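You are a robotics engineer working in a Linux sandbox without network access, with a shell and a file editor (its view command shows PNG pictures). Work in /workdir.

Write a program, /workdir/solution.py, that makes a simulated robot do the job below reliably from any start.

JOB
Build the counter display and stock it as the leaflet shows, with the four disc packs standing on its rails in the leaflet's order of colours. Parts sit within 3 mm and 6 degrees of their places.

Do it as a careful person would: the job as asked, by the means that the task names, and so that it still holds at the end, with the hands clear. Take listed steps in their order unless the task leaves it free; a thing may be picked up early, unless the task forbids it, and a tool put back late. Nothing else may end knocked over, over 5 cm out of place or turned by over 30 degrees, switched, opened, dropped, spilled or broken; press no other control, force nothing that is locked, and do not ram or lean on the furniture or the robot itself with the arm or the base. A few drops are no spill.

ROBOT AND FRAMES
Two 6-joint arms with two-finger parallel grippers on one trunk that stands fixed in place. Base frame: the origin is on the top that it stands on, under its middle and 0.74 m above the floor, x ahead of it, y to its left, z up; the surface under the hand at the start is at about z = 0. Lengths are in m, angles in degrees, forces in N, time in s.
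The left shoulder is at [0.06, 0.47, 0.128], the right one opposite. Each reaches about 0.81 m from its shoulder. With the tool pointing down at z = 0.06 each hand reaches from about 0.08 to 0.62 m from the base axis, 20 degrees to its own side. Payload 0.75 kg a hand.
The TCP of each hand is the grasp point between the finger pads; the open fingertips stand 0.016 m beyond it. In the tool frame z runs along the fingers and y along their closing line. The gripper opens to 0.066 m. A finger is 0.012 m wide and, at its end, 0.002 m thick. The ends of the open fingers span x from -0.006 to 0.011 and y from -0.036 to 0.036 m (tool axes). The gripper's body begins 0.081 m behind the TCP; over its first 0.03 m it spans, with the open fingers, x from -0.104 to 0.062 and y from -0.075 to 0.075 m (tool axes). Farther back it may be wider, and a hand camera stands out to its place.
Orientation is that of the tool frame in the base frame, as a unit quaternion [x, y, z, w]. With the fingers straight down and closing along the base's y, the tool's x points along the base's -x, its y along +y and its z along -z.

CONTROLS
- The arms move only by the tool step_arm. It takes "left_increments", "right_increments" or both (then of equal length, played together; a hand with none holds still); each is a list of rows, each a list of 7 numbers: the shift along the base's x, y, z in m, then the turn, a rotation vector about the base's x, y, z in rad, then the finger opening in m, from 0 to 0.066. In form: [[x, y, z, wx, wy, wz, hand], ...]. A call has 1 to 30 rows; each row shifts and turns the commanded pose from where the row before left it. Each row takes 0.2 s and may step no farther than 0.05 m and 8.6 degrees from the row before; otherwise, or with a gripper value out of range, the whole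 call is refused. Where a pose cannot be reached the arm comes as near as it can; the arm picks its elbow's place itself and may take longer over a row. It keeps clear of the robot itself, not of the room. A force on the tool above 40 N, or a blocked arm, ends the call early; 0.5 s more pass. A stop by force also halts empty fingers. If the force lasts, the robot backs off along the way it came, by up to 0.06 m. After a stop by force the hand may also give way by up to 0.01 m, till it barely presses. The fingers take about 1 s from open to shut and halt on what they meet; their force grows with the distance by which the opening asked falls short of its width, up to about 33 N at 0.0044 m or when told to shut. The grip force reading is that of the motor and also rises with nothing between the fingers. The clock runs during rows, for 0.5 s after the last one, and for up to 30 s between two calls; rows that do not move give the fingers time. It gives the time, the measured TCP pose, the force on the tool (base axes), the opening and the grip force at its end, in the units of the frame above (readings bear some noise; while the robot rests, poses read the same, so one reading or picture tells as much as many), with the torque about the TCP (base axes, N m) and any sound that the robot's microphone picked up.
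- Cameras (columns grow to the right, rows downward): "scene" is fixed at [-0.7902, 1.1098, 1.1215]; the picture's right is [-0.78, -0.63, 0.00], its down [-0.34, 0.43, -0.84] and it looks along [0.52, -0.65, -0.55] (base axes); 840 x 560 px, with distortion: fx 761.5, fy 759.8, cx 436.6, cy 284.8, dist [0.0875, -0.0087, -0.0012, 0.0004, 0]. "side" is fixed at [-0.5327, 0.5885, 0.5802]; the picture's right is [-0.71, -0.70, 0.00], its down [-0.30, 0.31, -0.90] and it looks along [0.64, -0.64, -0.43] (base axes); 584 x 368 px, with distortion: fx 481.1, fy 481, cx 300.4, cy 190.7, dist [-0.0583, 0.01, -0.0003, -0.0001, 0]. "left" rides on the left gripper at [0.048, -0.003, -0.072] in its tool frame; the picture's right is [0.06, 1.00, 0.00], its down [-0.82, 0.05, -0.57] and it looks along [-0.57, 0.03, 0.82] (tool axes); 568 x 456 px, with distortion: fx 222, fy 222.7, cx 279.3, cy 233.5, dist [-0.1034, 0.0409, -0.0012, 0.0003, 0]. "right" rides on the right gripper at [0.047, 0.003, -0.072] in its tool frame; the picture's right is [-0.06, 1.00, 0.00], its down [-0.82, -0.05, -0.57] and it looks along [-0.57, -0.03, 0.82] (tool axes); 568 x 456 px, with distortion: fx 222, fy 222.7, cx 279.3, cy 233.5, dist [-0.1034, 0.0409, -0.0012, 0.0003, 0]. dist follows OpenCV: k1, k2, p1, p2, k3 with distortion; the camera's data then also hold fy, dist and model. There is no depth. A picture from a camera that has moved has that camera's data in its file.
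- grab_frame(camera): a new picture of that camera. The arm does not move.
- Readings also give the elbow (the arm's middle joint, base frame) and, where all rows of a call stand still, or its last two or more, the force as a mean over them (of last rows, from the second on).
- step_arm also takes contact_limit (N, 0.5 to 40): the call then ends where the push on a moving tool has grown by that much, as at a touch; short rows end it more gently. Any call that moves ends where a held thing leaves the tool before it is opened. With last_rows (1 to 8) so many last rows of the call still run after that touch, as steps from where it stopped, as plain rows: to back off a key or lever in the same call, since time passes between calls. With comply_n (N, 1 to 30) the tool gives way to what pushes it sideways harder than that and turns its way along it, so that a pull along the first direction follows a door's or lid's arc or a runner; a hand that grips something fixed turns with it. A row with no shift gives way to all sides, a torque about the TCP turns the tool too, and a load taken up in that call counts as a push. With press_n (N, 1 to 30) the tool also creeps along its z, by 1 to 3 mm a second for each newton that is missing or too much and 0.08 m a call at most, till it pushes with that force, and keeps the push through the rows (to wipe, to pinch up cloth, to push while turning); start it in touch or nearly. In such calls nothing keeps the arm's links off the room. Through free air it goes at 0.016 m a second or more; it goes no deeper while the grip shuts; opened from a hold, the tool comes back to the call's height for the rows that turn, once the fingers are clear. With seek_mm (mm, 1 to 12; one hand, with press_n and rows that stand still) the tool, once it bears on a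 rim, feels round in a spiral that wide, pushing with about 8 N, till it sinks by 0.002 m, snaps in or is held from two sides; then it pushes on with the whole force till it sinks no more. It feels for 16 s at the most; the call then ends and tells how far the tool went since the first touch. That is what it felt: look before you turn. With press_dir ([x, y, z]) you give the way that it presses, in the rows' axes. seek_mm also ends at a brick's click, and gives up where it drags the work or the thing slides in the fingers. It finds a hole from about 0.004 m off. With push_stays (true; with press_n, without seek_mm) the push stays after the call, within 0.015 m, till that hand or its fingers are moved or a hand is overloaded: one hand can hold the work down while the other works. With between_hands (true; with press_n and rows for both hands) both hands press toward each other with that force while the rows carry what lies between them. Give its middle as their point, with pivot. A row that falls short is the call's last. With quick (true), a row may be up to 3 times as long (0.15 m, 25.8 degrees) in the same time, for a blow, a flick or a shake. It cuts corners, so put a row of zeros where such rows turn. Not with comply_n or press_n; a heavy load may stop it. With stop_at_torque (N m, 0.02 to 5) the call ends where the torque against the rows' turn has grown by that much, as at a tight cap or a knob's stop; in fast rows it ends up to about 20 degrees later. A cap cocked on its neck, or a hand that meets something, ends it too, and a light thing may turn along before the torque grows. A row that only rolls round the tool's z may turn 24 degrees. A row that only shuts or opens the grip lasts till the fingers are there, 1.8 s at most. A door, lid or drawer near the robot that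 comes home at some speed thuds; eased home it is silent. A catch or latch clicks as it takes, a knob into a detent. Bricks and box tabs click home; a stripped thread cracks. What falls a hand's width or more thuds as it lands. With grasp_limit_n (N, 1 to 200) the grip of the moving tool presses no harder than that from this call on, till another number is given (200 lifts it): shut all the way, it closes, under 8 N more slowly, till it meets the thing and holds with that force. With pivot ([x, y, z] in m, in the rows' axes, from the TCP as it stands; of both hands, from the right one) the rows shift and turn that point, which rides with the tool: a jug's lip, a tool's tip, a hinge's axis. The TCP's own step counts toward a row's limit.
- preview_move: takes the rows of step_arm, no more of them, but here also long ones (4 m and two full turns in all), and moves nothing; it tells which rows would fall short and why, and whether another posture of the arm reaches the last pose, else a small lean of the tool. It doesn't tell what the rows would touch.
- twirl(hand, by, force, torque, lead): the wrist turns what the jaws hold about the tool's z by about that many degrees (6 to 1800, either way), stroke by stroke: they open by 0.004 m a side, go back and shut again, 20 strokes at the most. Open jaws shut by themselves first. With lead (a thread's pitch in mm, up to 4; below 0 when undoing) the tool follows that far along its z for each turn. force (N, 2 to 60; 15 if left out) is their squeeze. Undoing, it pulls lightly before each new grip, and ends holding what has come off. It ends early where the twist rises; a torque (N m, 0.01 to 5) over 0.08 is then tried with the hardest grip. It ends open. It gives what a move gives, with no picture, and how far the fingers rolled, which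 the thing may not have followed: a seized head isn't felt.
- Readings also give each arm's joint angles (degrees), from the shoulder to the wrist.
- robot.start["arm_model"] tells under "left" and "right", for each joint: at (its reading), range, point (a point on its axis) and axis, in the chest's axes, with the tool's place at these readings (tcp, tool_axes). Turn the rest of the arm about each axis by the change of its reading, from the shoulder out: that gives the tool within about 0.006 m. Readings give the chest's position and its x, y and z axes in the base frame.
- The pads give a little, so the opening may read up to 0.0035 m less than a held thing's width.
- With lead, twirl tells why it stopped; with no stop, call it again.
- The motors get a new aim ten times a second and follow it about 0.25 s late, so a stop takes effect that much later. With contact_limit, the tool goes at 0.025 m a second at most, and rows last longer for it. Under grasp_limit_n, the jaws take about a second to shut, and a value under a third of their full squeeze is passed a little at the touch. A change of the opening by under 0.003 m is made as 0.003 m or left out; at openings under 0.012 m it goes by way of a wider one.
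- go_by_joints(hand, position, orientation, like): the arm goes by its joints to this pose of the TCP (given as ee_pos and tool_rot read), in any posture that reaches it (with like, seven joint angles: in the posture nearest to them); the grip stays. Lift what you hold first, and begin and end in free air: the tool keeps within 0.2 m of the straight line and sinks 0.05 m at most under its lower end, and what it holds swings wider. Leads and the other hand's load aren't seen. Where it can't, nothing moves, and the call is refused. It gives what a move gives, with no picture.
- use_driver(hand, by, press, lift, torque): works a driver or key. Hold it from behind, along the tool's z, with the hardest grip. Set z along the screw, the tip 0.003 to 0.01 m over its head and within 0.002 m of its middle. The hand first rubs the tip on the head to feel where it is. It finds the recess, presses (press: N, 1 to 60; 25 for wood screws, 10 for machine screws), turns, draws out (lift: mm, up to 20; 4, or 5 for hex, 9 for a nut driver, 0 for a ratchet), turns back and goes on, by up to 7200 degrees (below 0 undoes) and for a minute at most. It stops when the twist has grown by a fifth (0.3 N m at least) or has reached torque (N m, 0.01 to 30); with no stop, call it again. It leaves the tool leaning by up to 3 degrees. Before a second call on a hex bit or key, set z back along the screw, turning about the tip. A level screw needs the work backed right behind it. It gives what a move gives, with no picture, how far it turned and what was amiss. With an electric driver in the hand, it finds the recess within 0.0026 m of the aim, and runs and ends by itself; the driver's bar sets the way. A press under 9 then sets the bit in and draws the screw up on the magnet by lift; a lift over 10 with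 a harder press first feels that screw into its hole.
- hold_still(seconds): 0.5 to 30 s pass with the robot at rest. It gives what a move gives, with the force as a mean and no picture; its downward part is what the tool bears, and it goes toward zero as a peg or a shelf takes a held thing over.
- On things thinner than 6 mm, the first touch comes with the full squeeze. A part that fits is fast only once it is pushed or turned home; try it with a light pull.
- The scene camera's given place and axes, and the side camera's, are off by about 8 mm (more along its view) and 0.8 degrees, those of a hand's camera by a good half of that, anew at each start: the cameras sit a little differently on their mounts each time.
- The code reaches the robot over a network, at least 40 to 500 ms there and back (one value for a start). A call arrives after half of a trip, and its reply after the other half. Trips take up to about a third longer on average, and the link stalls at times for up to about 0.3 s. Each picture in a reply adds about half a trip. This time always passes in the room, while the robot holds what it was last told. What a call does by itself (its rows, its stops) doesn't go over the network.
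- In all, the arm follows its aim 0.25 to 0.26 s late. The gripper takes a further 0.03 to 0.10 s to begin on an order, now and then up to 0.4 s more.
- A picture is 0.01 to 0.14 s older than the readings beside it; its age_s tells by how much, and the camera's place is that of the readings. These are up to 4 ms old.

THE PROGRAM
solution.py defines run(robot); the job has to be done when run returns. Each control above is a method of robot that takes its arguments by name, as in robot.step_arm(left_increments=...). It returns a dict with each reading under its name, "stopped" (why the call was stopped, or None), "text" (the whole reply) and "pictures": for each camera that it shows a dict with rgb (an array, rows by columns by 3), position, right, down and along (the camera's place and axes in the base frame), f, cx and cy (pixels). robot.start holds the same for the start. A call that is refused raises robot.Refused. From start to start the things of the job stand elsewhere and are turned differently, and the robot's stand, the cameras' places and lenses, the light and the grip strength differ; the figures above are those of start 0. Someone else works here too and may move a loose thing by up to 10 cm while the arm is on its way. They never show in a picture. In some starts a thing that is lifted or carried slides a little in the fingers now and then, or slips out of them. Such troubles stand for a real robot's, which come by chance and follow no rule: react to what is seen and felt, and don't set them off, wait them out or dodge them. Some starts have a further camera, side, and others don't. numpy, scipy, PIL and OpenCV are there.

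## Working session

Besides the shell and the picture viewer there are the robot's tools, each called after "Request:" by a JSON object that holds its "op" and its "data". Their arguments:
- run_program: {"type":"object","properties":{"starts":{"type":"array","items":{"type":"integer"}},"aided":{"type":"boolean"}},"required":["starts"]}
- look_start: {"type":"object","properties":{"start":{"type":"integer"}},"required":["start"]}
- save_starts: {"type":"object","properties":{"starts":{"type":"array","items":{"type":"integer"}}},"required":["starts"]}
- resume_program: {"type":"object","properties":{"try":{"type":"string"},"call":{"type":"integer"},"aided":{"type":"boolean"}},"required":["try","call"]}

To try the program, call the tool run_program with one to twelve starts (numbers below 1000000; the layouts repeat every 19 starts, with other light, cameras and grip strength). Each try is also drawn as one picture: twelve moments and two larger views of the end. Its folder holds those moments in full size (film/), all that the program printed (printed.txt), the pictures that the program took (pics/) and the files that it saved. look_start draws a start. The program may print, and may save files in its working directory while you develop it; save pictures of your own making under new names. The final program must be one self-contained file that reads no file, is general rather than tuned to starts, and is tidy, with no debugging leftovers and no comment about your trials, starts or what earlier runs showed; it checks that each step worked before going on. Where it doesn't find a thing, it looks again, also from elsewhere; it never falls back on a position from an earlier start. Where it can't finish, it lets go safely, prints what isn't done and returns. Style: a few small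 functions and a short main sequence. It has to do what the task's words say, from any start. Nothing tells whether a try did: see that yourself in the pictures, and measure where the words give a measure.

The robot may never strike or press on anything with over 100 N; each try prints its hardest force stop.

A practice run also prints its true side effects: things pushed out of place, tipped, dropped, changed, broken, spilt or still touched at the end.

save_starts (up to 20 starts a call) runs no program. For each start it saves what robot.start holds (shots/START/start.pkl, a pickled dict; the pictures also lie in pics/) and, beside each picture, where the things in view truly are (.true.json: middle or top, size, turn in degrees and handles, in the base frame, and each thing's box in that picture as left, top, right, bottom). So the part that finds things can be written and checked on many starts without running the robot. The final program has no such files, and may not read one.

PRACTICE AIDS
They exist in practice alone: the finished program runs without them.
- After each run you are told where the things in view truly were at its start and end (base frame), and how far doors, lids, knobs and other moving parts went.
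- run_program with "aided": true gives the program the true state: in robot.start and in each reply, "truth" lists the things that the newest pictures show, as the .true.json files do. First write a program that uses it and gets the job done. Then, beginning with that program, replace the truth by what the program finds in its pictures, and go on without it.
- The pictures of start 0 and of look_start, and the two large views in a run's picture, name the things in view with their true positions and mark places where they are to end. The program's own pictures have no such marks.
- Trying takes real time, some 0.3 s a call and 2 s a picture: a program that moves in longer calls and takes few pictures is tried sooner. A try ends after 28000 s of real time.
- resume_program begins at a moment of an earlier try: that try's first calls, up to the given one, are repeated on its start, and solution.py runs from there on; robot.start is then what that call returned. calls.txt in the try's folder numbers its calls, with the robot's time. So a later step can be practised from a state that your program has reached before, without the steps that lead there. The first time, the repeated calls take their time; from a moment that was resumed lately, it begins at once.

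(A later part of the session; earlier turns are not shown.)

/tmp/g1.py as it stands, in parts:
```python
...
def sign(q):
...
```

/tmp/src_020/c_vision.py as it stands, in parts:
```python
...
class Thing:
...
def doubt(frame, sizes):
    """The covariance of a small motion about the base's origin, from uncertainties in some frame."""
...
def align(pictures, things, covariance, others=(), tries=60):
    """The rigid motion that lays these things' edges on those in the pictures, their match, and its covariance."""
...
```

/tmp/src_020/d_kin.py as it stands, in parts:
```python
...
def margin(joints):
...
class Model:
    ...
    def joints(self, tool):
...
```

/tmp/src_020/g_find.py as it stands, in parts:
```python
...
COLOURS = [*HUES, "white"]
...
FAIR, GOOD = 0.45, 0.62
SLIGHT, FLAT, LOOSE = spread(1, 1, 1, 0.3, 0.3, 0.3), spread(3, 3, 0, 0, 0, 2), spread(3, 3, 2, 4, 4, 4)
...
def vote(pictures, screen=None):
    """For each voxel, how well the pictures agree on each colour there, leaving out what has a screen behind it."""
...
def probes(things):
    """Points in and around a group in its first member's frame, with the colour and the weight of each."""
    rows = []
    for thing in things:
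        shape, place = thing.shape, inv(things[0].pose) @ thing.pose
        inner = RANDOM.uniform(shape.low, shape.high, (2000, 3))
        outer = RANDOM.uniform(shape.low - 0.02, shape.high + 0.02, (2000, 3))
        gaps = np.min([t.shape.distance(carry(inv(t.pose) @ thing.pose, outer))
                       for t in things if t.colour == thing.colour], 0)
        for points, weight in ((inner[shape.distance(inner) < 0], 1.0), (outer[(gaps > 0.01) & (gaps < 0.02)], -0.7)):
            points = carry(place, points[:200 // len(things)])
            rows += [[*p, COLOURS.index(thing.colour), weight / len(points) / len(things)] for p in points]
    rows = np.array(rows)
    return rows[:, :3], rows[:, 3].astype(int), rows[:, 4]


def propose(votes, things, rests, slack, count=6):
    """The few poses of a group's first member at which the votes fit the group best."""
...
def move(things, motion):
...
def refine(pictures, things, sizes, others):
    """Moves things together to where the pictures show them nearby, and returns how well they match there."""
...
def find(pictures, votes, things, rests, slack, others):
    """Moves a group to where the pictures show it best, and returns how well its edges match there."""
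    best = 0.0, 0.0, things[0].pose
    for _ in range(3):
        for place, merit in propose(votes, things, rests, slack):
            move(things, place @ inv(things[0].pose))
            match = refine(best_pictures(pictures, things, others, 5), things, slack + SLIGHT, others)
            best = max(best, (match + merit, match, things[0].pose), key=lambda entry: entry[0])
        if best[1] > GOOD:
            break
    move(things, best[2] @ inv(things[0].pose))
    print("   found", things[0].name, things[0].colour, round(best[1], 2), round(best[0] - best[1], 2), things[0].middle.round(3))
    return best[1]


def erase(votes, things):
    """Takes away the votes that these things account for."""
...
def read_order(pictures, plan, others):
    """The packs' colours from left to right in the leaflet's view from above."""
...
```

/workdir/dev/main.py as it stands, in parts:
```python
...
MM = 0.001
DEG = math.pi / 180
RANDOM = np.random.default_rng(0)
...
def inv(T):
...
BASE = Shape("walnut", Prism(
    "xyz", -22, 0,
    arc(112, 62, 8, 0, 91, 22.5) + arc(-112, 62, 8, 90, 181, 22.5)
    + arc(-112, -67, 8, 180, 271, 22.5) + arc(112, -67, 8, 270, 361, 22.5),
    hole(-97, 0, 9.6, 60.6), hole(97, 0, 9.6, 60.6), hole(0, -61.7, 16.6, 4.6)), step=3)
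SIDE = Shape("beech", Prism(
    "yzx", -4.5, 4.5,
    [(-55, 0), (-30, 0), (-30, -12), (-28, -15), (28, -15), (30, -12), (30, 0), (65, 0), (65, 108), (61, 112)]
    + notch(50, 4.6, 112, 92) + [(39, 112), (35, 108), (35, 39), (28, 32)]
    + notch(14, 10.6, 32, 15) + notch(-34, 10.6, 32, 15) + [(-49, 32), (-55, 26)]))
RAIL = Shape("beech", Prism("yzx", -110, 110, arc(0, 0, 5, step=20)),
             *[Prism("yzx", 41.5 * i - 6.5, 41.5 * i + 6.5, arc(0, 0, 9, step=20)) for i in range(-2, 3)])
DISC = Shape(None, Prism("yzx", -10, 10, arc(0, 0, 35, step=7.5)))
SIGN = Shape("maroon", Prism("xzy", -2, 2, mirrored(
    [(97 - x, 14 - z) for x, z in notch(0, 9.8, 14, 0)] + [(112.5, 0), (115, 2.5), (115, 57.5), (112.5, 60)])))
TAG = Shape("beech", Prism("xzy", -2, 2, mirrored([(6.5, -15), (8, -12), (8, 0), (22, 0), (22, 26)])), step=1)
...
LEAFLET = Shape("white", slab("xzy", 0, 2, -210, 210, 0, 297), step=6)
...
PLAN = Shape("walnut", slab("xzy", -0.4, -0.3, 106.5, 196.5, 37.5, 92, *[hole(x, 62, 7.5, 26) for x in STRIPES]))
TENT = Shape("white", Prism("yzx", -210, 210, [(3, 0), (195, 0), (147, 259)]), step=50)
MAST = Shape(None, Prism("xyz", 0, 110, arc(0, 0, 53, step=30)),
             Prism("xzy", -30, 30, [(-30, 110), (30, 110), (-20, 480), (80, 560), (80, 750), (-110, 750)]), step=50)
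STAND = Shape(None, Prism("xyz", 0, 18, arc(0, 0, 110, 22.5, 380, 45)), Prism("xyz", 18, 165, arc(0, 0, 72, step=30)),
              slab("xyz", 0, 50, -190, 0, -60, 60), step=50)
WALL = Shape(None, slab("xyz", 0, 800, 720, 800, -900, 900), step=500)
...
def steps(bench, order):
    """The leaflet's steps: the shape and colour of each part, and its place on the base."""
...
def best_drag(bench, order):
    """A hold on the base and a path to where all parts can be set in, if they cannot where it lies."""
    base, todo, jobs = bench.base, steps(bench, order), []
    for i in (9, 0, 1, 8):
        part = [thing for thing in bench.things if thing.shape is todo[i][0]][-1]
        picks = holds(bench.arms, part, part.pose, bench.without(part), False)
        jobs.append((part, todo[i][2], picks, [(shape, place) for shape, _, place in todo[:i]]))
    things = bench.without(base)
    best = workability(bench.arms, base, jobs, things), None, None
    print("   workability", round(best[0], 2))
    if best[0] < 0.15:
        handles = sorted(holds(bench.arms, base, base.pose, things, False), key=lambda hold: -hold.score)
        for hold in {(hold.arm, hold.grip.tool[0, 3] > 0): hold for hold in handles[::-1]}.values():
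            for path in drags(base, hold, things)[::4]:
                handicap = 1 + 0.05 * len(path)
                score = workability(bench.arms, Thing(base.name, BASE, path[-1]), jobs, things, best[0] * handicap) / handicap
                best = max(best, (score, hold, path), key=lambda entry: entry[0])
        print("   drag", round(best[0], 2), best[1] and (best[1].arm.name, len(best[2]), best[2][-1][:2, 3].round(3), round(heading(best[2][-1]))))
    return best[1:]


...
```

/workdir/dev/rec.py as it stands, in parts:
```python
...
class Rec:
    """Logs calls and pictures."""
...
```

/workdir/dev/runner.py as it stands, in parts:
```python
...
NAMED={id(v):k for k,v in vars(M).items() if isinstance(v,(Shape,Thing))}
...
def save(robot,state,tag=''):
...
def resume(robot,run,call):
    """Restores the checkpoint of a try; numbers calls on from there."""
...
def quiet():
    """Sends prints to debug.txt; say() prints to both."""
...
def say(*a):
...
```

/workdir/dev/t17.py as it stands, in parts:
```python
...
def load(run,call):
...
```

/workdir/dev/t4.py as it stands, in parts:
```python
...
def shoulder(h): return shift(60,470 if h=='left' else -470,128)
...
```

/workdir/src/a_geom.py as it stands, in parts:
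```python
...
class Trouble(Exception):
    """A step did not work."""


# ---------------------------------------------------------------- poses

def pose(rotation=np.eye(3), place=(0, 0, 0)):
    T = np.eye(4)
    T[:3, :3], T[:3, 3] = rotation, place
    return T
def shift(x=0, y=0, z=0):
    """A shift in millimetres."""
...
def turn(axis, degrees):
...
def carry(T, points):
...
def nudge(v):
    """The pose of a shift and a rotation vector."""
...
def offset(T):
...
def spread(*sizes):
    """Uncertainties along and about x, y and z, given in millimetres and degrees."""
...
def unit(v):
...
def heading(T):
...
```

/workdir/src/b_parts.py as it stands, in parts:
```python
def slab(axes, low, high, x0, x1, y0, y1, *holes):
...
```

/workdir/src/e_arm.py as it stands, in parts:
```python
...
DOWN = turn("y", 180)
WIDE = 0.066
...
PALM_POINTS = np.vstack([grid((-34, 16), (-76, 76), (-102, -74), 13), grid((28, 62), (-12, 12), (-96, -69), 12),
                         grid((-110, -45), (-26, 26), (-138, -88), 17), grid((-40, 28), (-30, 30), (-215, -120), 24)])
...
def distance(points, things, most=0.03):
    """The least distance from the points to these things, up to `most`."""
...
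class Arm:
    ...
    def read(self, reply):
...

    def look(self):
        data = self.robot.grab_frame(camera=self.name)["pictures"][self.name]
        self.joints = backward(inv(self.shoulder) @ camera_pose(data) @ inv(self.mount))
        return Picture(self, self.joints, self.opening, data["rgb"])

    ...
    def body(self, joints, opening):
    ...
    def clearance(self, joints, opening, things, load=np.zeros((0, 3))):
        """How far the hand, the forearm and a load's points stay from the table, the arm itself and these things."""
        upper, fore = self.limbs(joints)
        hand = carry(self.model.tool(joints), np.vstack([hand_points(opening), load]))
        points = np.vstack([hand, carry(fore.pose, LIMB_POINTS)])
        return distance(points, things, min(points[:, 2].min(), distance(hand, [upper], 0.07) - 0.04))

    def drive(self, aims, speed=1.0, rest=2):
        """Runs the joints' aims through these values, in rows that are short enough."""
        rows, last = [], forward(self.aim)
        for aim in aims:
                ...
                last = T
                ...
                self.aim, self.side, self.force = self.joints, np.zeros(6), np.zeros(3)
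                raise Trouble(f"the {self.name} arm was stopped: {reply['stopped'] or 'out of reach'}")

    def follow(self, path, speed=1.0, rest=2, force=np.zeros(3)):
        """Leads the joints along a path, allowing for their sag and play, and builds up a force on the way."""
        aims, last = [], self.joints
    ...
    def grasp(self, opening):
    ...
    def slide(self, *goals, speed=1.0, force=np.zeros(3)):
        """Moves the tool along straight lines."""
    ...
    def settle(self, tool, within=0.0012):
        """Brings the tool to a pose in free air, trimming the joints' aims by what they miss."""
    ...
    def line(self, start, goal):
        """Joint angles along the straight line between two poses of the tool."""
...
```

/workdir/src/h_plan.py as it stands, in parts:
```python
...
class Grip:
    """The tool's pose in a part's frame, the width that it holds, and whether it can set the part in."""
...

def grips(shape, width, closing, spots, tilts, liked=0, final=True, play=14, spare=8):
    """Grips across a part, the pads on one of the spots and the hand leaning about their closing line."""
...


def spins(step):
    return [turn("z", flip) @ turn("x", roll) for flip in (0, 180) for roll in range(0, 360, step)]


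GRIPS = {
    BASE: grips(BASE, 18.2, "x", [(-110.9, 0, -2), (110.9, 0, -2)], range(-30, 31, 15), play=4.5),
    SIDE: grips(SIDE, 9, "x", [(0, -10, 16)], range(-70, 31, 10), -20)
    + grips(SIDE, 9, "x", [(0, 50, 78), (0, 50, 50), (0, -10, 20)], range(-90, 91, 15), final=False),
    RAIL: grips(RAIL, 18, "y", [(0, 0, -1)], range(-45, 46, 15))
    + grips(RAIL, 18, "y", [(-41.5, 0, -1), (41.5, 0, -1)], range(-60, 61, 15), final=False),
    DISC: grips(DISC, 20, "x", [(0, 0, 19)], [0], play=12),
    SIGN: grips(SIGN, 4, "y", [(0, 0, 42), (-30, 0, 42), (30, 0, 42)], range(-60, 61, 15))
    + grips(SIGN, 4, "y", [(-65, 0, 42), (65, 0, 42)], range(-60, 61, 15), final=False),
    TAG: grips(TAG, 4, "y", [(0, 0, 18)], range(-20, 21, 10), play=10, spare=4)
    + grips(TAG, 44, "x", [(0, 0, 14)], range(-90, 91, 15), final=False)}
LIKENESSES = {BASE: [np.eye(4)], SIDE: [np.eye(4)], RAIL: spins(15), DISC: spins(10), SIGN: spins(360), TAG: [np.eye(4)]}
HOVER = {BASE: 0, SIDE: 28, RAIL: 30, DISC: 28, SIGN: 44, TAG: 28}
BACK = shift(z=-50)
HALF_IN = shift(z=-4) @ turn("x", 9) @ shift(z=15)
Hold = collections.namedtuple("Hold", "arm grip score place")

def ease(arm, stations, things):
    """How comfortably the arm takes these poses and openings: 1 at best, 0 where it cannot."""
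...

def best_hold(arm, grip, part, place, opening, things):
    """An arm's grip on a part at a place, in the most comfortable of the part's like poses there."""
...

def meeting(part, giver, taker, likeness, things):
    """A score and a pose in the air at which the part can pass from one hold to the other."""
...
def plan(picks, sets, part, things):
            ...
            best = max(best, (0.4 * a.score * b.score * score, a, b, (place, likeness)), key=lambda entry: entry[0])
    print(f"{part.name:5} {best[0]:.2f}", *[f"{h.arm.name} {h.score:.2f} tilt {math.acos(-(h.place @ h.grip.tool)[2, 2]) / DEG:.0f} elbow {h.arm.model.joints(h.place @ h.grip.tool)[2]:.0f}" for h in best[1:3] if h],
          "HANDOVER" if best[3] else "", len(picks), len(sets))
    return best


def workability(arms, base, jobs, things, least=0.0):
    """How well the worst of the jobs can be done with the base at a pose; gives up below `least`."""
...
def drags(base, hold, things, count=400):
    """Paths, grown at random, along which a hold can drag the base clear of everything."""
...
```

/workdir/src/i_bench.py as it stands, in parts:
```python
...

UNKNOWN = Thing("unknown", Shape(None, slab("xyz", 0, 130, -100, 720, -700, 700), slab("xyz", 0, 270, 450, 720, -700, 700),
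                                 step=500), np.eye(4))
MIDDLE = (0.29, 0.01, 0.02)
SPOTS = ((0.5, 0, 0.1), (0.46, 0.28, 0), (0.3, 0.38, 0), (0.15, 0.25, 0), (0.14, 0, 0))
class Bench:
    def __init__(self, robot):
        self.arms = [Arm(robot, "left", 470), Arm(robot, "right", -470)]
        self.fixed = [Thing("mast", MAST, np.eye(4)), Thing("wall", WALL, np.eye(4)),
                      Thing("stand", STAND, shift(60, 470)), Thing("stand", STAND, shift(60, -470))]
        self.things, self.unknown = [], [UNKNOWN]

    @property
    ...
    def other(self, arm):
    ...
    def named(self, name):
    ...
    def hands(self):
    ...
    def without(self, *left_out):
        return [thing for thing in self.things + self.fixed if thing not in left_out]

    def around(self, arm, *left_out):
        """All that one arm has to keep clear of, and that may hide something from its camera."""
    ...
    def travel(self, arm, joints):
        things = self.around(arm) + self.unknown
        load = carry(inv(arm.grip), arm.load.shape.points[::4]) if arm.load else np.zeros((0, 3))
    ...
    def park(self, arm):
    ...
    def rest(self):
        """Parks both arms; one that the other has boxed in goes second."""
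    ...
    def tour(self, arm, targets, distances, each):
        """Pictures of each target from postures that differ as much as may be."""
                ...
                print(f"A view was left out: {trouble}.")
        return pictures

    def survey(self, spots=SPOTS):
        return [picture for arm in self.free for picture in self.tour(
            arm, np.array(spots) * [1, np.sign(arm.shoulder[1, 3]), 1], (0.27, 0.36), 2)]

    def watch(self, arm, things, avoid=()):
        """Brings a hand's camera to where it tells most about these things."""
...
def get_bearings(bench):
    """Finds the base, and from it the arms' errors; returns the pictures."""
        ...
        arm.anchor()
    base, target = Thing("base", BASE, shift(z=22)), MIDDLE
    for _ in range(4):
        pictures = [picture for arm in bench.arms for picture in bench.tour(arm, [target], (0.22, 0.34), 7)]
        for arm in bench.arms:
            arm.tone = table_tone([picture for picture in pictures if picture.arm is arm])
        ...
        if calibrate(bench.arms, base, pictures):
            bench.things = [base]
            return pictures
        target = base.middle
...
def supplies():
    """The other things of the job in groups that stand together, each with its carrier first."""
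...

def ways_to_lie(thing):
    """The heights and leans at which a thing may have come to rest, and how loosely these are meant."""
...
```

```bash
cd /workdir; python - <<'EOF'
def sub(path, old, new, count=1):
    s=open(path).read()
    assert s.count(old)>=1, (path, old[:60])
    open(path,'w').write(s.replace(old,new,count))

# ---- arm
sub('src/e_arm.py','''    def look(self):''','''    def holds(self, width):
        """Whether the shut fingers stand as far apart as a thing of this width would keep them."""
        return max(0.4 * width, 0.95 * width - 0.004) < self.opening < 1.05 * width + 0.002

    def look(self):''')
sub('src/e_arm.py','''                raise Trouble(f"the {self.name} arm was stopped: {reply['stopped'] or 'out of reach'}")
''','''                raise Trouble(f"the {self.name} arm was stopped: {reply['stopped'] or 'out of reach'}")
        if self.load and not self.holds(self.chosen.width):
            raise Trouble(f"the {self.load.name} slipped out of the fingers")
''')
sub('src/e_arm.py','min(points[:, 2].min(), distance(hand, [upper], 0.07) - 0.04))','min(points[:, 2].min() + 0.006, distance(hand, [upper], 0.07) - 0.04))')

# ---- find
sub('src/g_find.py','''    best = 0.0, 0.0, things[0].pose
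    for _ in range(3):
        for place, merit in propose(votes, things, rests, slack):''','''    best = 0.0, 0.0, things[0].pose
    for _ in range(3):
        for place, merit in [(best[2], 0.3)] + propose(votes, things, rests, slack):''')
sub('src/g_find.py','''            points = carry(place, points[:200 // len(things)])
            rows += [[*p, COLOURS.index(thing.colour), weight / len(points) / len(things)] for p in points]''',
'''            points = points[:200 // len(things)]
            labelled = (shape is TAG) & (points[:, 2] > 0)
            rows += [[*p, COLOURS.index("white" if label else thing.colour), weight / len(points) / len(things)]
                     for p, label in zip(carry(place, points), labelled)]''')

# ---- plan
s=open('src/h_plan.py').read()
i=s.index('def grips('); j=s.index('def spins(')
s=s[:i]+'''def grips(shape, width, closing, spots, tilts, liked=0, final=True, play=14, spare=8, bite=7):
    """Grips across a part, the fingertips `bite` beyond one of the spots and the hand leaning about their closing line."""
    found, across = [], {"x": turn("z", 90), "y": np.eye(4), "z": turn("x", 90)}[closing]
    for (rank, spot), tilt, flip in itertools.product(enumerate(spots), tilts, (0, 180)):
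        tool = shift(*spot) @ across @ turn("y", tilt) @ DOWN @ turn("z", flip) @ shift(-5, 0, bite - 17)
        if shape.distance(carry(tool, PALM_POINTS)).min() > 0.01:
            found.append(Grip(tool, width, 0.1 * (rank > 0) + abs(tilt - liked) / 300, final, play, spare))
    return found


'''+s[j:]
i=s.index('GRIPS = {'); j=s.index('LIKENESSES = ')
s=s[:i]+'''GRIPS = {
    BASE: grips(BASE, 18.2, "x", [(-110.9, 0, -2), (110.9, 0, -2)], range(-30, 31, 15), play=4.5),
    SIDE: grips(SIDE, 9, "x", [(0, -10, 16)], range(-70, 31, 10), -20)
    + grips(SIDE, 9, "x", [(0, 50, 78), (0, 50, 50), (0, -10, 20)], range(-90, 91, 15), final=False)
    + grips(SIDE, 30, "y", [(0, 50, 55), (0, 50, 80)], (-90, 90), final=False, bite=4),
    RAIL: grips(RAIL, 18, "y", [(0, 0, -1)], range(-45, 46, 15))
    + grips(RAIL, 18, "y", [(-41.5, 0, -1), (41.5, 0, -1)], range(-60, 61, 15), final=False),
    DISC: grips(DISC, 20, "x", [(0, 0, 19)], [0], play=12)
    + grips(DISC, 60, "y", [(0, 0, 21)], (-90, 90), final=False, play=6),
    SIGN: grips(SIGN, 4, "y", [(0, 0, 42), (-30, 0, 42), (30, 0, 42)], range(-60, 61, 15))
    + grips(SIGN, 4, "y", [(-65, 0, 42), (65, 0, 42)], range(-60, 61, 15), final=False)
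    + grips(SIGN, 60, "z", [(-15, 0, 30), (15, 0, 30)], (0, 180), 90, final=False, play=6, bite=3),
    TAG: grips(TAG, 4, "y", [(0, 0, 18)], range(-20, 21, 10), play=10, spare=4)
    + grips(TAG, 4, "y", [(0, 0, -6)], (-135, -120, 120, 135), final=False)
    + grips(TAG, 44, "x", [(0, 0, 12)], (-90, -45, 45, 90), final=False, bite=3)}
'''+s[j:]
i=s.index('def best_hold('); j=s.index('def meeting(')
s=s[:i]+'''def entry(shape):
    """The pose, from its place, at which a part is let go."""
    return HALF_IN if shape is TAG else np.eye(4)


def best_hold(arm, grip, part, place, things, setting):
    """An arm's grip on a part at a place, in the most comfortable of the part's like poses there."""
    best, opening = Hold(arm, grip, 0.0, place), grip.snug if setting else grip.loose
    for likeness in LIKENESSES[part.shape]:
        tool = (place @ entry(part.shape) if setting else place) @ likeness @ grip.tool
        if (1 - grip.cost) * (0.75 - 0.25 * tool[2, 2]) > best.score:
            score = (1 - grip.cost) * ease(arm, [(tool, opening), (tool @ shift(z=-25), opening), (tool @ BACK, opening),
                                                 (shift(z=HOVER[part.shape]) @ tool, grip.width)], things)
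            if score > best.score:
                best = Hold(arm, grip, score, place @ likeness)
    return best


def holds(arms, part, place, things, setting):
    """All holds that can set a part in at a place, or that can pick it up from there or have done so."""
    holding = [Hold(arm, arm.chosen, 1.0, place) for arm in arms if arm.load is part and not setting]
    found = holding or [best_hold(arm, grip, part, place, things, setting)
                        for arm in arms for grip in GRIPS[part.shape] if grip.final or not setting]
    return [hold for hold in found if hold.score > 0]


'''+s[j:]
s=s.replace('''def workability(''','''def relay(arms, picks, sets, part, things):
    """A plan that only passes the part to a hold from which the other arm can take it back in a better one."""
    for grip in sorted(GRIPS[part.shape], key=lambda grip: grip.cost + RANDOM.uniform(0, 0.3)):
        for arm in arms:
            between = [Hold(arm, grip, 1.0, None)]
            way = plan([hold for hold in picks if hold.arm is not arm], between, part, things)
            if way[0] > 0.02 and plan(between, sets, part, things)[0] > 0.02:
                return way
    raise Trouble(f"no way to grip the {part.name} and set it in")


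def workability(''')
s=s.replace('''    print(f"{part.name:5} {best[0]:.2f}", *[f"{h.arm.name} {h.score:.2f} tilt {math.acos(-(h.place @ h.grip.tool)[2, 2]) / DEG:.0f} elbow {h.arm.model.joints(h.place @ h.grip.tool)[2]:.0f}" for h in best[1:3] if h],
          "HANDOVER" if best[3] else "", len(picks), len(sets))
''','')
open('src/h_plan.py','w').write(s)

# ---- bench
s=open('src/i_bench.py').read()
s=s.replace('slab("xyz", 0, 130, -100, 720, -700, 700)','slab("xyz", 0, 145, -100, 720, -700, 700)')
s=s.replace('''        self.fixed = [Thing("mast", MAST, np.eye(4)), Thing("wall", WALL, np.eye(4)),
                      Thing("stand", STAND, shift(60, 470)), Thing("stand", STAND, shift(60, -470))]
        self.things, self.unknown = [], [UNKNOWN]
''','''        self.tent = Thing("leaflet's back", TENT, shift(z=-500))
        self.fixed = [Thing("mast", MAST, np.eye(4)), Thing("wall", WALL, np.eye(4)), self.tent,
                      Thing("stand", STAND, shift(60, 470)), Thing("stand", STAND, shift(60, -470))]
        self.things = [Thing("base", BASE, shift(z=22))]
        self.lost, self.steps = [[self.base]], []
''')
s=s.replace('''        return [thing for thing in self.things + self.fixed if thing not in left_out]
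''','''        return [thing for thing in self.things + self.fixed if thing not in sum(self.lost, list(left_out))]

    def unknown(self):
        """The space to keep out of while something may be anywhere."""
        return [UNKNOWN] if self.lost else []

    def lose(self, thing):
        """Notes that a thing, with all that it carries, has to be found again."""
        thing.carrier = None
        self.lost.append(self.group(thing))
        return Trouble(f"the {thing.name} is not where it was")
''')
s=s.replace('self.around(arm) + self.unknown','self.around(arm) + self.unknown()')
s=s.replace('''    def survey(self, spots=SPOTS):
        return [picture for arm in self.free for picture in self.tour(
            arm, np.array(spots) * [1, np.sign(arm.shoulder[1, 3]), 1], (0.27, 0.36), 2)]
''','''    def survey(self, spots):
        return [picture for arm in self.free for picture in self.tour(
            arm, np.array(spots) * [1, np.sign(arm.shoulder[1, 3]), 1], (0.27, 0.36), 2)]

    def circle(self, target, each):
        return [picture for arm in self.free for picture in self.tour(arm, [(*target[:2], 0.02)], (0.22, 0.34), each)]
''')
s=s.replace('MIDDLE = (0.29, 0.01, 0.02)','MIDDLE = (0.29, 0.01, 0)')
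s=s.replace('''    base, target = Thing("base", BASE, shift(z=22)), MIDDLE
    for _ in range(4):
        pictures = [picture for arm in bench.arms for picture in bench.tour(arm, [target], (0.22, 0.34), 7)]
''','''    base, target = bench.base, MIDDLE
    for _ in range(4):
        pictures = bench.circle(target, 7)
''')
s=s.replace('''            bench.things = [base]
            return pictures''','''            return pictures''')
i=s.index('def ways_to_lie(')
s=s[:i]+'''LYING = {SIDE: [np.eye(4), shift(z=4.5) @ turn("y", 90), shift(z=4.5) @ turn("y", -90)],
         RAIL: [shift(z=9), shift(z=19), shift(z=20) @ turn("y", 6)],
         DISC: [shift(z=35), shift(z=10) @ turn("y", 90), shift(z=30) @ turn("y", 45)],
         SIGN: [shift(z=5), shift(z=2) @ turn("x", 90)],
         TAG: [np.eye(4), shift(z=2) @ turn("x", 90)]}


def ways_to_lie(thing):
    """The heights and leans at which a thing may have come to rest, and how loosely these are meant."""
    if thing.shape not in LYING:
        return [thing.pose], FLAT
    return [shift(z=floor) @ way for way in LYING[thing.shape] for floor in (0, 0, 0, 21)], LOOSE


def search(bench, pictures):
    """Finds all that is lost, looking again from elsewhere for what does not show."""
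    for attempt in range(3):
        pictures, votes = pictures + (bench.survey((MIDDLE, *SPOTS)) if attempt else []), None
        for group in list(bench.lost):
            if votes is None:
                votes = vote(pictures, *[thing for thing in bench.without() if thing.shape is LEAFLET])
                erase(votes, bench.without())
            if find(pictures, votes, group, *ways_to_lie(group[0]), bench.without(*bench.fixed)) > FAIR + 0.05:
                bench.lost.remove(group)
                erase(votes, group)
                if group[0].shape is PLAN:
                    bench.tent.pose, votes = group[0].pose @ turn("x", 29.3) @ shift(z=-5), None
        if not bench.lost:
            return pictures
    raise Trouble("not found: " + ", ".join(group[0].name for group in bench.lost))


def take_stock(bench):
    """Finds all the things of the job; returns the leaflet's order of colours."""
    pictures = get_bearings(bench)
    bench.lost = supplies()
    bench.things += sum(bench.lost, [])
    pictures, plan = search(bench, pictures + bench.survey(SPOTS)), bench.named("plan")[0]
    for _ in range(3):
        with contextlib.suppress(Trouble):
            return read_order(pictures, plan, bench.without(*bench.group(plan)))
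        pictures = [picture for arm in bench.arms for picture in bench.tour(arm, [plan.middle], (0.18, 0.3), 3)]
    raise Trouble("the leaflet's order of colours could not be read")
'''
open('src/i_bench.py','w').write(s)
EOF
cat > src/j_handle.py <<'EOF'


# ---------------------------------------------------------------- handling parts

LEAN = 12
PRESS = np.array([0, 0, -2.0])
# A tab's leading corners; how far it tips lengthwise; its depths and leans, and the depth that each must reach.
TABS = {SIDE: ([turn("z", a) @ shift(4.5, 0, -15) for a in (0, 180)], 0,
               [(4, LEAN, 1.5), (5, 0, 3), (10, 0, 7), (15, 0, 11)]),
        TAG: ([turn("z", -90) @ np.diag([1, s, 1, 1]) @ shift(2, 6.5, -15) for s in (1, -1)], 10,
              [(5, 8, 2), (8, 6, 3.5)])}
# The height at which a part meets its opening, and the half length and half width of that.
OPENINGS = {RAIL: (21, 2.5, 3), DISC: (14, 3, 4), SIGN: (38, 1.4, 1.1)}


def show(T):
    return (offset(T) / spread(1, 1, 1, 1, 1, 1)).round(1)


def close_on(arm, part, grip):
    """Slides the open fingers over a part and shuts them."""
    tool = part.pose @ grip.tool
    arm.settle(tool @ shift(z=-32), 0.0015)
    arm.slide(tool)
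    arm.grasp(0.0)
    error = offset(inv(tool) @ arm.tool)
    print("      shut", show(inv(tool) @ arm.tool), arm.opening)
    if not arm.holds(grip.width):
        arm.grasp(grip.loose)
        raise Trouble(f"the fingers missed the {part.name}")
    arm.load, arm.chosen, arm.grip, part.carrier = part, grip, grip.tool @ nudge(error * [1, 0, 1, 0, 1, 0]), None


def let_go(arm):
    """Takes the strain out of the arm, opens the fingers and draws them back."""
    arm.side = np.zeros(6)
    arm.slide(arm.tool)
    tool, arm.load = arm.tool, None
    arm.grasp(arm.chosen.snug)
    arm.slide(tool @ BACK)


def pick(bench, part, hold):
    """Grips a part where it stands and lifts it clear."""
    arm, grip = hold.arm, hold.grip
    bench.park(bench.other(arm))
    part.pose, arm.asked = hold.place, grip.loose
    bench.travel(arm, arm.model.joints(part.pose @ grip.tool @ BACK))
    before = part.pose
    pictures = [arm.look()]
    for thing, sizes in ((part.carrier or part, spread(4, 4, 0.5, 0.4, 0.4, 2)), (part, spread(1.5, 1.5, 0.3, 1, 1, 1))):
        match = refine(pictures, bench.group(thing), sizes, bench.around(arm, *bench.group(thing)))
        print("   pick", thing.name, round(match, 2), show(inv(before) @ part.pose))
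        if match < FAIR:
            raise bench.lose(thing)
    close_on(arm, part, grip)
    arm.slide(shift(z=HOVER[part.shape]) @ arm.tool, speed=0.5)


def see_grip(bench, arm, pictures):
    """Sees how the part lies in the fingers, searching wider where it seems to have slid."""
    part, best = arm.load, (0.0, np.eye(4))
    before = part.pose
    for slack, handicap in ((1, 0), (3, 0.06), (8, 0.12)):
        sizes = spread(1.5 * slack, 1, 1.5 * slack, 1, 2.5 * slack, 1)
        motion, match, _ = align(pictures, [part], doubt(arm.tool @ shift(5, 0, 10), sizes), bench.without(part) + bench.hands())
        if match - handicap > best[0]:
            best = match - handicap, motion
        if best[0] > GOOD + 0.06:
            break
    print("      grip", slack, round(best[0], 2), show(inv(before) @ best[1] @ part.pose))
    if best[0] < FAIR:
        raise Trouble(f"the {part.name} was not seen in the fingers")
    part.pose = best[1] @ part.pose
    arm.grip = inv(part.pose) @ arm.tool


def see_display(bench, pictures):
    """Sees where the display stands, and corrects each picture's camera by what it shows of it."""
    display = bench.group(bench.base)
    frame = [thing for thing in display if thing.shape is not DISC]
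    others, before = bench.without(*frame) + bench.hands(), bench.base.pose
    motion, match, _ = align(pictures, frame, doubt(before, spread(2, 2, 0.3, 0.1, 0.1, 1)), others)
    print("      display", round(match, 2), show(inv(before) @ motion @ before))
    if match < FAIR:
        raise bench.lose(bench.base)
    move(display, motion)
    for picture in pictures:
        motion, match, _ = align([picture], frame, doubt(picture.camera, spread(1, 1, 1, 0.2, 0.2, 0.2)), others, 10)
        if match > FAIR:
            picture.camera = inv(motion) @ picture.camera
    return pictures


def hand_over(bench, giver, taker, place, likeness):
    part, grip = giver.arm.load, taker.grip
    bench.park(taker.arm)
    bench.travel(giver.arm, giver.arm.model.joints(place @ giver.arm.grip))
    taker.arm.asked = grip.loose
    bench.travel(taker.arm, taker.arm.model.joints(part.pose @ likeness @ grip.tool @ BACK))
    see_grip(bench, giver.arm, bench.look())
    grip_before, part.pose = giver.arm.grip, part.pose @ likeness
    giver.arm.grip = inv(likeness) @ grip_before
    try:
        close_on(taker.arm, part, grip)
    finally:
        giver.arm.grip = giver.arm.grip if taker.arm.load else grip_before
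    let_go(giver.arm)
    bench.park(giver.arm)


def tuck_in(bench, arm, goal):
    """Leans a part so that a corner of its tab finds the slot, draws that corner to the wall and rights the part."""
    corners, tip, stages = TABS[arm.load.shape]

    def at(x, y, depth, lean=LEAN, yaw=0):
        return (goal @ corner @ shift(x, y * tip / 10, 15 - depth) @ turn("z", yaw) @ turn("y", lean)
                @ turn("x", -tip * (lean == LEAN)) @ inv(corner) @ arm.grip)

    def where(t):
        print("      " + t, show(inv(corner) @ shift(z=-15) @ inv(goal) @ arm.load.pose @ corner))

    scores = []
    for corner in corners:
        scores.append(ease(arm, [(at(0, 0, depth), arm.opening) for depth in (4, -4)], bench.around(arm)))
    corner = corners[np.argmax(scores)]
    drag = PRESS + (goal @ corner)[:3, :2] @ [1.5, tip / 10]
    arm.settle(at(-2.5, -4, -5), 0.0015)
    arm.slide(at(-2.5, -4, 2), speed=0.5, force=PRESS); where("down")
    arm.slide(*[at(*xy, 3) for xy in np.linspace((-2.5, -4), (0.3, 0.5), 6)], force=drag); where("drag")
    arm.slide(*[at(0.3, 0.5, 4, LEAN, yaw) for yaw in (1, 2, 0, -2, 0, 1, -1, 0)], force=drag); where("yaw")
    for depth, lean, needed in stages:
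        arm.slide(at(0.3, 0, depth, lean), force=PRESS + (drag - PRESS) * (lean > 6)); where("deeper")
        if (inv(goal) @ arm.load.pose @ corner)[2, 3] > -needed * MM:
            return False
    return True


def feel_in(bench, arm, goal):
    """Lowers a part step by step; where it is held up, it is lifted and tried wherever the opening may still be."""
    height, *window = OPENINGS[arm.load.shape]
    spots = np.stack(np.meshgrid(*[np.arange(-4, 4.01, 0.1)] * 2), -1)
    chance, aim, bias = np.exp(-0.5 * ((spots / 1.3) ** 2).sum(2)), np.zeros(2), np.zeros(2)
    arm.settle(goal @ shift(z=height) @ arm.grip)
    for _ in range(30):
        target = max(height - 5, -2)
        arm.slide(goal @ shift(*(aim + bias), target) @ arm.grip, speed=0.7)
        *landed, height = (inv(goal) @ arm.load.pose)[:3, 3] / MM
        print("      feel", aim.round(1), show(inv(goal) @ arm.load.pose))
        if height < 2.5 and (arm.load.shape is not DISC or abs(landed[0]) < 1):
            arm.slide(goal @ shift(*landed) @ arm.grip, force=PRESS)
            return True
        bias = np.clip(bias + 0.35 * (aim - landed), -2.5, 2.5)
        if height < 2.5:
            aim = np.zeros(2)
        elif height > target + 2.5:
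            for tried, weight in ((landed, 0.85), (aim, 0.15)):
                chance *= 1 - weight * np.exp(-0.5 * (((spots - tried) / window) ** 2).sum(2))
            aim = spots.reshape(-1, 2)[cv2.GaussianBlur(chance, (0, 0), 7 * window[0], None, 7 * window[1]).argmax()]
        else:
            continue
        arm.slide(shift(z=2.5) @ arm.tool, goal @ shift(*(aim + bias), height + 2.5) @ arm.grip)
        height += 1
    return False


def miss(part, goal):
    """How far the farthest point of a part lies from where it belongs."""
    points = carry(inv(goal) @ part.pose, part.shape.points[::5])
    return np.abs(part.shape.distance(points)).max()


def is_home(bench, arm, place):
    """Whether the pictures show the held part in its place; the tag is let go half in, and drops home."""
    part = arm.load
    if part.shape is TAG:
        return True
    see_grip(bench, arm, see_display(bench, bench.look()))
    goal = bench.base.pose @ place
    print("   set", part.name, show(inv(goal) @ part.pose), round(miss(part, goal) / MM, 1))
    return miss(part, goal) < 0.004 and (part.shape is not DISC or abs((inv(goal) @ part.pose)[0, 3]) < 0.0018)


def set_in(bench, arm, place):
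    """Sets the held part into its place on the base while the other hand's camera watches."""
    part, base, hover = arm.load, bench.base, shift(z=HOVER[arm.load.shape])
    tool = base.pose @ place @ entry(part.shape) @ arm.grip
    bench.park(bench.other(arm))
    bench.travel(arm, arm.model.joints(hover @ tool))
    bench.watch(bench.other(arm), [part], arm.body(arm.model.joints(tool @ BACK), WIDE))
    for _ in range(5):
        see_grip(bench, arm, see_display(bench, bench.look()))
        if (tuck_in if part.shape in TABS else feel_in)(bench, arm, base.pose @ place) and is_home(bench, arm, place):
            let_go(arm)
            part.pose = base.pose @ place
            return
        arm.slide(pose(place=[0, 0, (hover @ base.pose @ place)[2, 3] - part.pose[2, 3]]) @ arm.tool, speed=0.5)
    raise Trouble(f"the {part.name} did not go in")
EOF
cat > src/k_job.py <<'EOF'


# ---------------------------------------------------------------- the job

class Step:
    """One of the leaflet's steps: a place on the base, the parts that may go there, and the one that is seen to sit there."""

    def __init__(self, parts, place):
        self.parts, self.place, self.part = parts, place, None


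def leaflet_steps(bench, order):
    ends = sorted((shift(-97), shift(97)), key=lambda place: (bench.base.pose @ place)[1, 3])
    packs = sorted(bench.named("pack"), key=lambda pack: order.index(pack.colour))
    return [*[Step(bench.named("side"), place) for place in ends],
            *[Step(bench.named("rail"), shift(0, y, 20)) for y in (14, -34)],
            *[Step([pack], shift(41.5 * (i - 1.5), -10, 52)) for i, pack in enumerate(packs)],
            Step(bench.named("sign"), shift(0, 50, 78)), Step(bench.named("tag"), shift(0, -61.7, 0))]


def spare_parts(bench, step):
    """The parts that are left for a step, or the one that is in a hand for it."""
    return [arm.load for arm in bench.arms if arm.load] or [part for part in step.parts if part.carrier is not bench.base]


def best_drag(bench):
    """A hold on the base and a path to where all parts can be set in, if they cannot where it lies."""
    base, jobs = bench.base, []
    for i, step in enumerate(bench.steps):
        part = ([part for part in step.parts if part.carrier is not base] or [None])[-1]
        if not step.part and part.shape in (SIDE, SIGN, TAG):
            jobs.insert(0 if part.shape is TAG else len(jobs), (
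                part, step.place, holds(bench.arms, part, part.pose, bench.without(part), False),
                [(earlier.parts[0].shape, earlier.place) for earlier in bench.steps[:i]]))
    things = bench.without(*bench.group(base), *[arm.load for arm in bench.arms])
    best = workability(bench.arms, base, jobs, things), None, None
    print("   workability", round(best[0], 2))
    if best[0] < 0.15:
        handles = sorted(holds(bench.free, base, base.pose, bench.without(base), False), key=lambda hold: hold.score)
        for hold in {(hold.arm, hold.grip.tool[0, 3] > 0): hold for hold in handles}.values():
            for path in drags(base, hold, things)[::4]:
                handicap = 1 + 0.05 * len(path)
                score = workability(bench.arms, Thing(base.name, BASE, path[-1]), jobs, things, best[0] * handicap) / handicap
                best = max(best, (score, hold, path), key=lambda entry: entry[0])
        print("   drag", round(best[0], 2), best[1] and (best[1].arm.name, len(best[2]), best[2][-1][:2, 3].round(3), round(heading(best[2][-1]))))
    return best[1:]


def put_base_down(bench, arm, before):
    """Lets go of the base, which has to be found again with all that stands on it."""
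    base = bench.base
    let_go(arm)
    after, base.pose = shift(*base.pose[:2, 3] / MM, 22) @ turn("z", heading(base.pose)), before
    move(bench.group(base), after @ inv(before))


def place_base(bench):
    """Drags the base, by the wall beside an empty slot, to where the hands reach all of it."""
    hold, path = best_drag(bench) if not bench.steps[1].part else (None, None)
    if hold:
        arm, base = hold.arm, bench.base
        pick(bench, base, hold)
        before = base.pose
        try:
            for place in path:
                tool = place @ arm.grip
                arm.slide(tool, speed=0.7, force=2 * unit(tool[:3, 3] - arm.tool[:3, 3]))
        finally:
            put_base_down(bench, arm, before)
        if refine(bench.tour(arm, [base.middle], (0.22, 0.3), 2), bench.group(base), 2 * FLAT, bench.without(*bench.group(base))) < FAIR:
            raise bench.lose(base)


def inspect(bench, steps, parts):
    """Looks closely with each hand, and counts a step as done only if its part sits in its place."""
    pictures = []
    for arm in bench.arms:
        bench.rest()
        bench.watch(arm, parts)
        pictures.append(arm.look())
    bench.rest()
    see_display(bench, pictures)
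    for step, part in zip(steps, parts):
        step.part, part.carrier, goal = None, None, bench.base.pose @ step.place
        match = refine(pictures, [part], spread(2, 2, 3, 2, 2, 2), bench.without(part))
        print("   inspected", part.name, round(match, 2), show(inv(goal) @ part.pose), round(miss(part, goal) / MM, 1))
        if match < FAIR:
            raise bench.lose(part)
        if miss(part, goal) < 0.0027:
            step.part, part.carrier, part.pose = part, bench.base, goal


def fit(bench, step):
    """Brings whichever of a step's parts is handiest to its place, and looks at it there."""
    goal, options = bench.base.pose @ step.place, []
    for part in spare_parts(bench, step):
        if miss(part, goal) < 0.0027 and len(bench.free) == 2:
            return inspect(bench, [step], [part])
        things = bench.without(part)
        picks, sets = holds(bench.arms, part, part.pose, things, False), holds(bench.arms, part, goal, things, True)
        options.append((plan(picks, sets, part, things), picks, sets, part, things))
    way, picks, sets, part, things = max(options, key=lambda option: option[0][0])
    score, first, last, meeting_place = way if way[0] > 0 else relay(bench.arms, picks, sets, part, things)
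    print(f"{part.name:5} {score:.2f}", *[f"{h.arm.name} {h.score:.2f} grip {GRIPS[part.shape].index(h.grip)}" for h in (first, last)], "HANDOVER" if meeting_place else "", len(picks), len(sets))
    place = None if last.place is None else inv(bench.base.pose) @ last.place
    if not first.arm.load:
        pick(bench, part, first)
    if meeting_place:
        hand_over(bench, first, last, *meeting_place)
    if place is not None:
        set_in(bench, last.arm, place)
        inspect(bench, [step], [part])


def build(bench):
    """Does the steps in their order, until a last look at the loose parts finds none left to do."""
    place_base(bench)
    for _ in range(24):
        if all(step.part for step in bench.steps):
            loose = [step for step in bench.steps if step.part.shape in (DISC, SIGN)]
            inspect(bench, loose, [step.part for step in loose])
        todo = [step for step in bench.steps if not step.part]
        if not todo:
            return
        fit(bench, todo[0])
    raise Trouble("a part does not stay in its place")


def withdraw(bench):
    """Gets both hands clear after a trouble, noting a part that has slipped out of one."""
    dropped = []
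    for arm in bench.arms:
        with contextlib.suppress(Trouble):
            arm.grasp(arm.asked)
        if arm.load and not arm.holds(arm.chosen.width):
            dropped, arm.load = [arm.load], None
    if not bench.free:
        let_go(bench.arms[0])
    lost, bench.lost = bench.lost, []
    try:
        for arm in bench.arms:
            away = shift(z=30) @ arm.tool if arm.load else arm.tool @ BACK
            things = bench.around(arm) + ([arm.load] if False else [])
            if arm.clearance(arm.joints, arm.opening, things) < 0.02 and margin(arm.model.joints(away)) > 2:
                arm.slide(away, speed=0.5)
        bench.rest()
    finally:
        bench.lost = lost
        if dropped and len(bench.free) == 2:
            bench.lose(dropped[0])


def recover(bench):
    """Withdraws the hands and finds again whatever is not where it was."""
    withdraw(bench)
    if bench.lost:
        search(bench, [picture for group in bench.lost for picture in bench.circle(group[0].middle, 5)])
EOF
sh dev/build.sh; cd dev; python -c "
from runner import *
print({NAMED[id(k)]:len(v) for k,v in GRIPS.items()})"
```

```text
{'BASE': 20, 'SIDE': 78, 'RAIL': 40, 'DISC': 6, 'SIGN': 66, 'TAG': 26}
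```

```bash
cd /workdir; python - <<'EOF'
def sub(path, old, new, count=1):
    s=open(path).read()
    assert s.count(old)>=1, (path, old[:60])
    open(path,'w').write(s.replace(old,new,count))
sub('src/a_geom.py','''    """A step did not work."""
''','''    """A step did not work."""


class Missing(Trouble):
    def __init__(self, thing):
        super().__init__(f"the {thing.name} is not where it was")
        self.thing = thing
''')
sub('src/i_bench.py','''    def lose(self, thing):
        """Notes that a thing, with all that it carries, has to be found again."""
        thing.carrier = None
        self.lost.append(self.group(thing))
        return Trouble(f"the {thing.name} is not where it was")

''','')
sub('src/i_bench.py','''        pictures, votes = pictures + (bench.survey((MIDDLE, *SPOTS)) if attempt else []), None
''','''        if attempt:
            pictures = bench.survey((MIDDLE, *SPOTS)) + (pictures if attempt > 1 else [])
        votes = None
''')
for f in ('src/j_handle.py','src/k_job.py'):
    s=open(f).read().replace('raise bench.lose(','raise Missing('); open(f,'w').write(s)
sub('src/j_handle.py','''def close_on(arm, part, grip):
    """Slides the open fingers over a part and shuts them."""
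    tool = part.pose @ grip.tool
''','''def close_on(arm, part, place, grip):
    """Slides the open fingers over a part and shuts them."""
    tool = place @ grip.tool
''')
sub('src/j_handle.py','''    arm.side = np.zeros(6)
    arm.slide(arm.tool)
    tool, arm.load = arm.tool, None
    arm.grasp(arm.chosen.snug)
    arm.slide(tool @ BACK)
''','''    arm.load, arm.side = None, np.zeros(6)
    arm.slide(arm.tool)
    away = arm.tool @ BACK
    arm.grasp(arm.chosen.snug)
    arm.slide(away)
''')
sub('src/j_handle.py','    close_on(arm, part, grip)\n','    close_on(arm, part, part.pose, grip)\n')
sub('src/j_handle.py','''    grip_before, part.pose = giver.arm.grip, part.pose @ likeness
    giver.arm.grip = inv(likeness) @ grip_before
    try:
        close_on(taker.arm, part, grip)
    finally:
        giver.arm.grip = giver.arm.grip if taker.arm.load else grip_before
''','''    close_on(taker.arm, part, part.pose @ likeness, grip)
''')
s=open('src/k_job.py').read()
i=s.index('def put_base_down('); j=s.index('def inspect(')
s=s[:i]+'''def release_base(bench, arm):
    base = bench.base
    base.pose = shift(*base.pose[:2, 3] / MM, 22) @ turn("z", heading(base.pose))
    for step in bench.steps:
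        if step.part:
            step.part.pose = base.pose @ step.place
    let_go(arm)


def place_base(bench):
    """Drags the base, by the wall beside an empty slot, to where the hands reach all of it."""
    hold, path = (None, None) if bench.steps[1].part else best_drag(bench)
    if hold:
        arm, base, display = hold.arm, bench.base, bench.group(bench.base)
        pick(bench, base, hold)
        for place in path:
            tool = place @ arm.grip
            arm.slide(tool, speed=0.7, force=2 * unit(tool[:3, 3] - arm.tool[:3, 3]))
        release_base(bench, arm)
        if refine(bench.tour(arm, [base.middle], (0.22, 0.3), 2), display, 2 * FLAT, bench.without(*display)) < FAIR:
            raise Missing(base)


'''+s[j:]
i=s.index('def withdraw(')
s=s[:i]+'''def withdraw(bench):
    """Gets the hands clear after a trouble; returns what they no longer hold."""
    held = {arm.load for arm in bench.arms if arm.load}
    for arm in bench.arms:
        with contextlib.suppress(Trouble):
            arm.grasp(arm.asked)
        if arm.load is bench.base:
            release_base(bench, arm)
        elif arm.load and not arm.holds(arm.chosen.width):
            arm.load.pose, arm.load = shift(z=-500) @ arm.load.pose, None
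    if bench.arms[0].load and bench.arms[0].load is bench.arms[1].load:
        let_go(bench.arms[0])
    for arm in bench.arms:
        away = shift(z=30) @ arm.tool if arm.load else arm.tool @ BACK
        if arm.clearance(arm.joints, arm.opening, bench.around(arm)) < 0.02 and margin(arm.model.joints(away)) > 2:
            arm.slide(away, speed=0.5)
    bench.rest()
    return list(held - {arm.load for arm in bench.arms})


def recover(bench, trouble):
    """Withdraws the hands and finds again whatever is not where it was."""
    for thing in set(withdraw(bench) + ([trouble.thing] if isinstance(trouble, Missing) else [])):
        thing.carrier = None
        bench.lost.append(bench.group(thing))
    if bench.lost:
        search(bench, [picture for group in bench.lost for picture in bench.circle(group[0].middle, 5)])


def persevere(bench):
    """Builds the display, starting afresh from how things stand after each trouble."""
    trouble = None
    for _ in range(12):
        try:
            if trouble:
                print(f"Looking again, as {trouble}.")
                recover(bench, trouble)
            return build(bench)
        except Trouble as new:
            trouble = new
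    raise trouble
'''
open('src/k_job.py','w').write(s)
EOF
cat >> dev/runner.py <<'EOF'

def hooks(robot,limit=4):
    """Checkpoints after each fit and before each recovery."""
    fit0,rec0=M.fit,M.recover; n=[0]
    def fit1(bench,step):
        fit0(bench,step); save(robot,bench,f'fit {bench.steps.index(step)}')
    def rec1(bench,trouble):
        save(robot,(bench,getattr(trouble,'thing',None)),'trouble'); n[0]+=1
        say('TROUBLE',robot.n,[bool(s.part) for s in bench.steps].index(False) if not all(s.part for s in bench.steps) else 'end',trouble)
        if n[0]>limit: raise SystemExit
        rec0(bench,trouble)
    M.fit,M.recover=fit1,rec1
def whole(robot,limit=4):
    robot=Rec(robot); t0=time.process_time(); quiet(); hooks(robot,limit)
    bench=Bench(robot); bench.steps=leaflet_steps(bench,take_stock(bench)); save(robot,bench,'stock')
    go_on(bench)
def go_on(bench):
    try: M.persevere(bench); say('DONE',round(time.process_time()))
    except (Trouble,SystemExit) as e: say('GAVE UP',e)
def carry_on(robot,run,call,limit=4):
    robot,state=resume(robot,run,call); quiet(); hooks(robot,limit)
    if isinstance(state,tuple):
        state,thing=state
        try: M.recover(state,Missing(thing) if thing else Trouble('resumed'))
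        except Trouble as e: say('recover failed',e)
    go_on(state)
EOF
cat > solution.py <<'EOF'
import sys; sys.path.insert(0,'/workdir/dev')
from runner import *
def run(robot): whole(robot)
EOF
sh dev/build.sh; python -m pyflakes dev/main.py 2>&1 | head; cd dev; python -c "import runner"
```

```text
python3.13: No module named pyflakes
```

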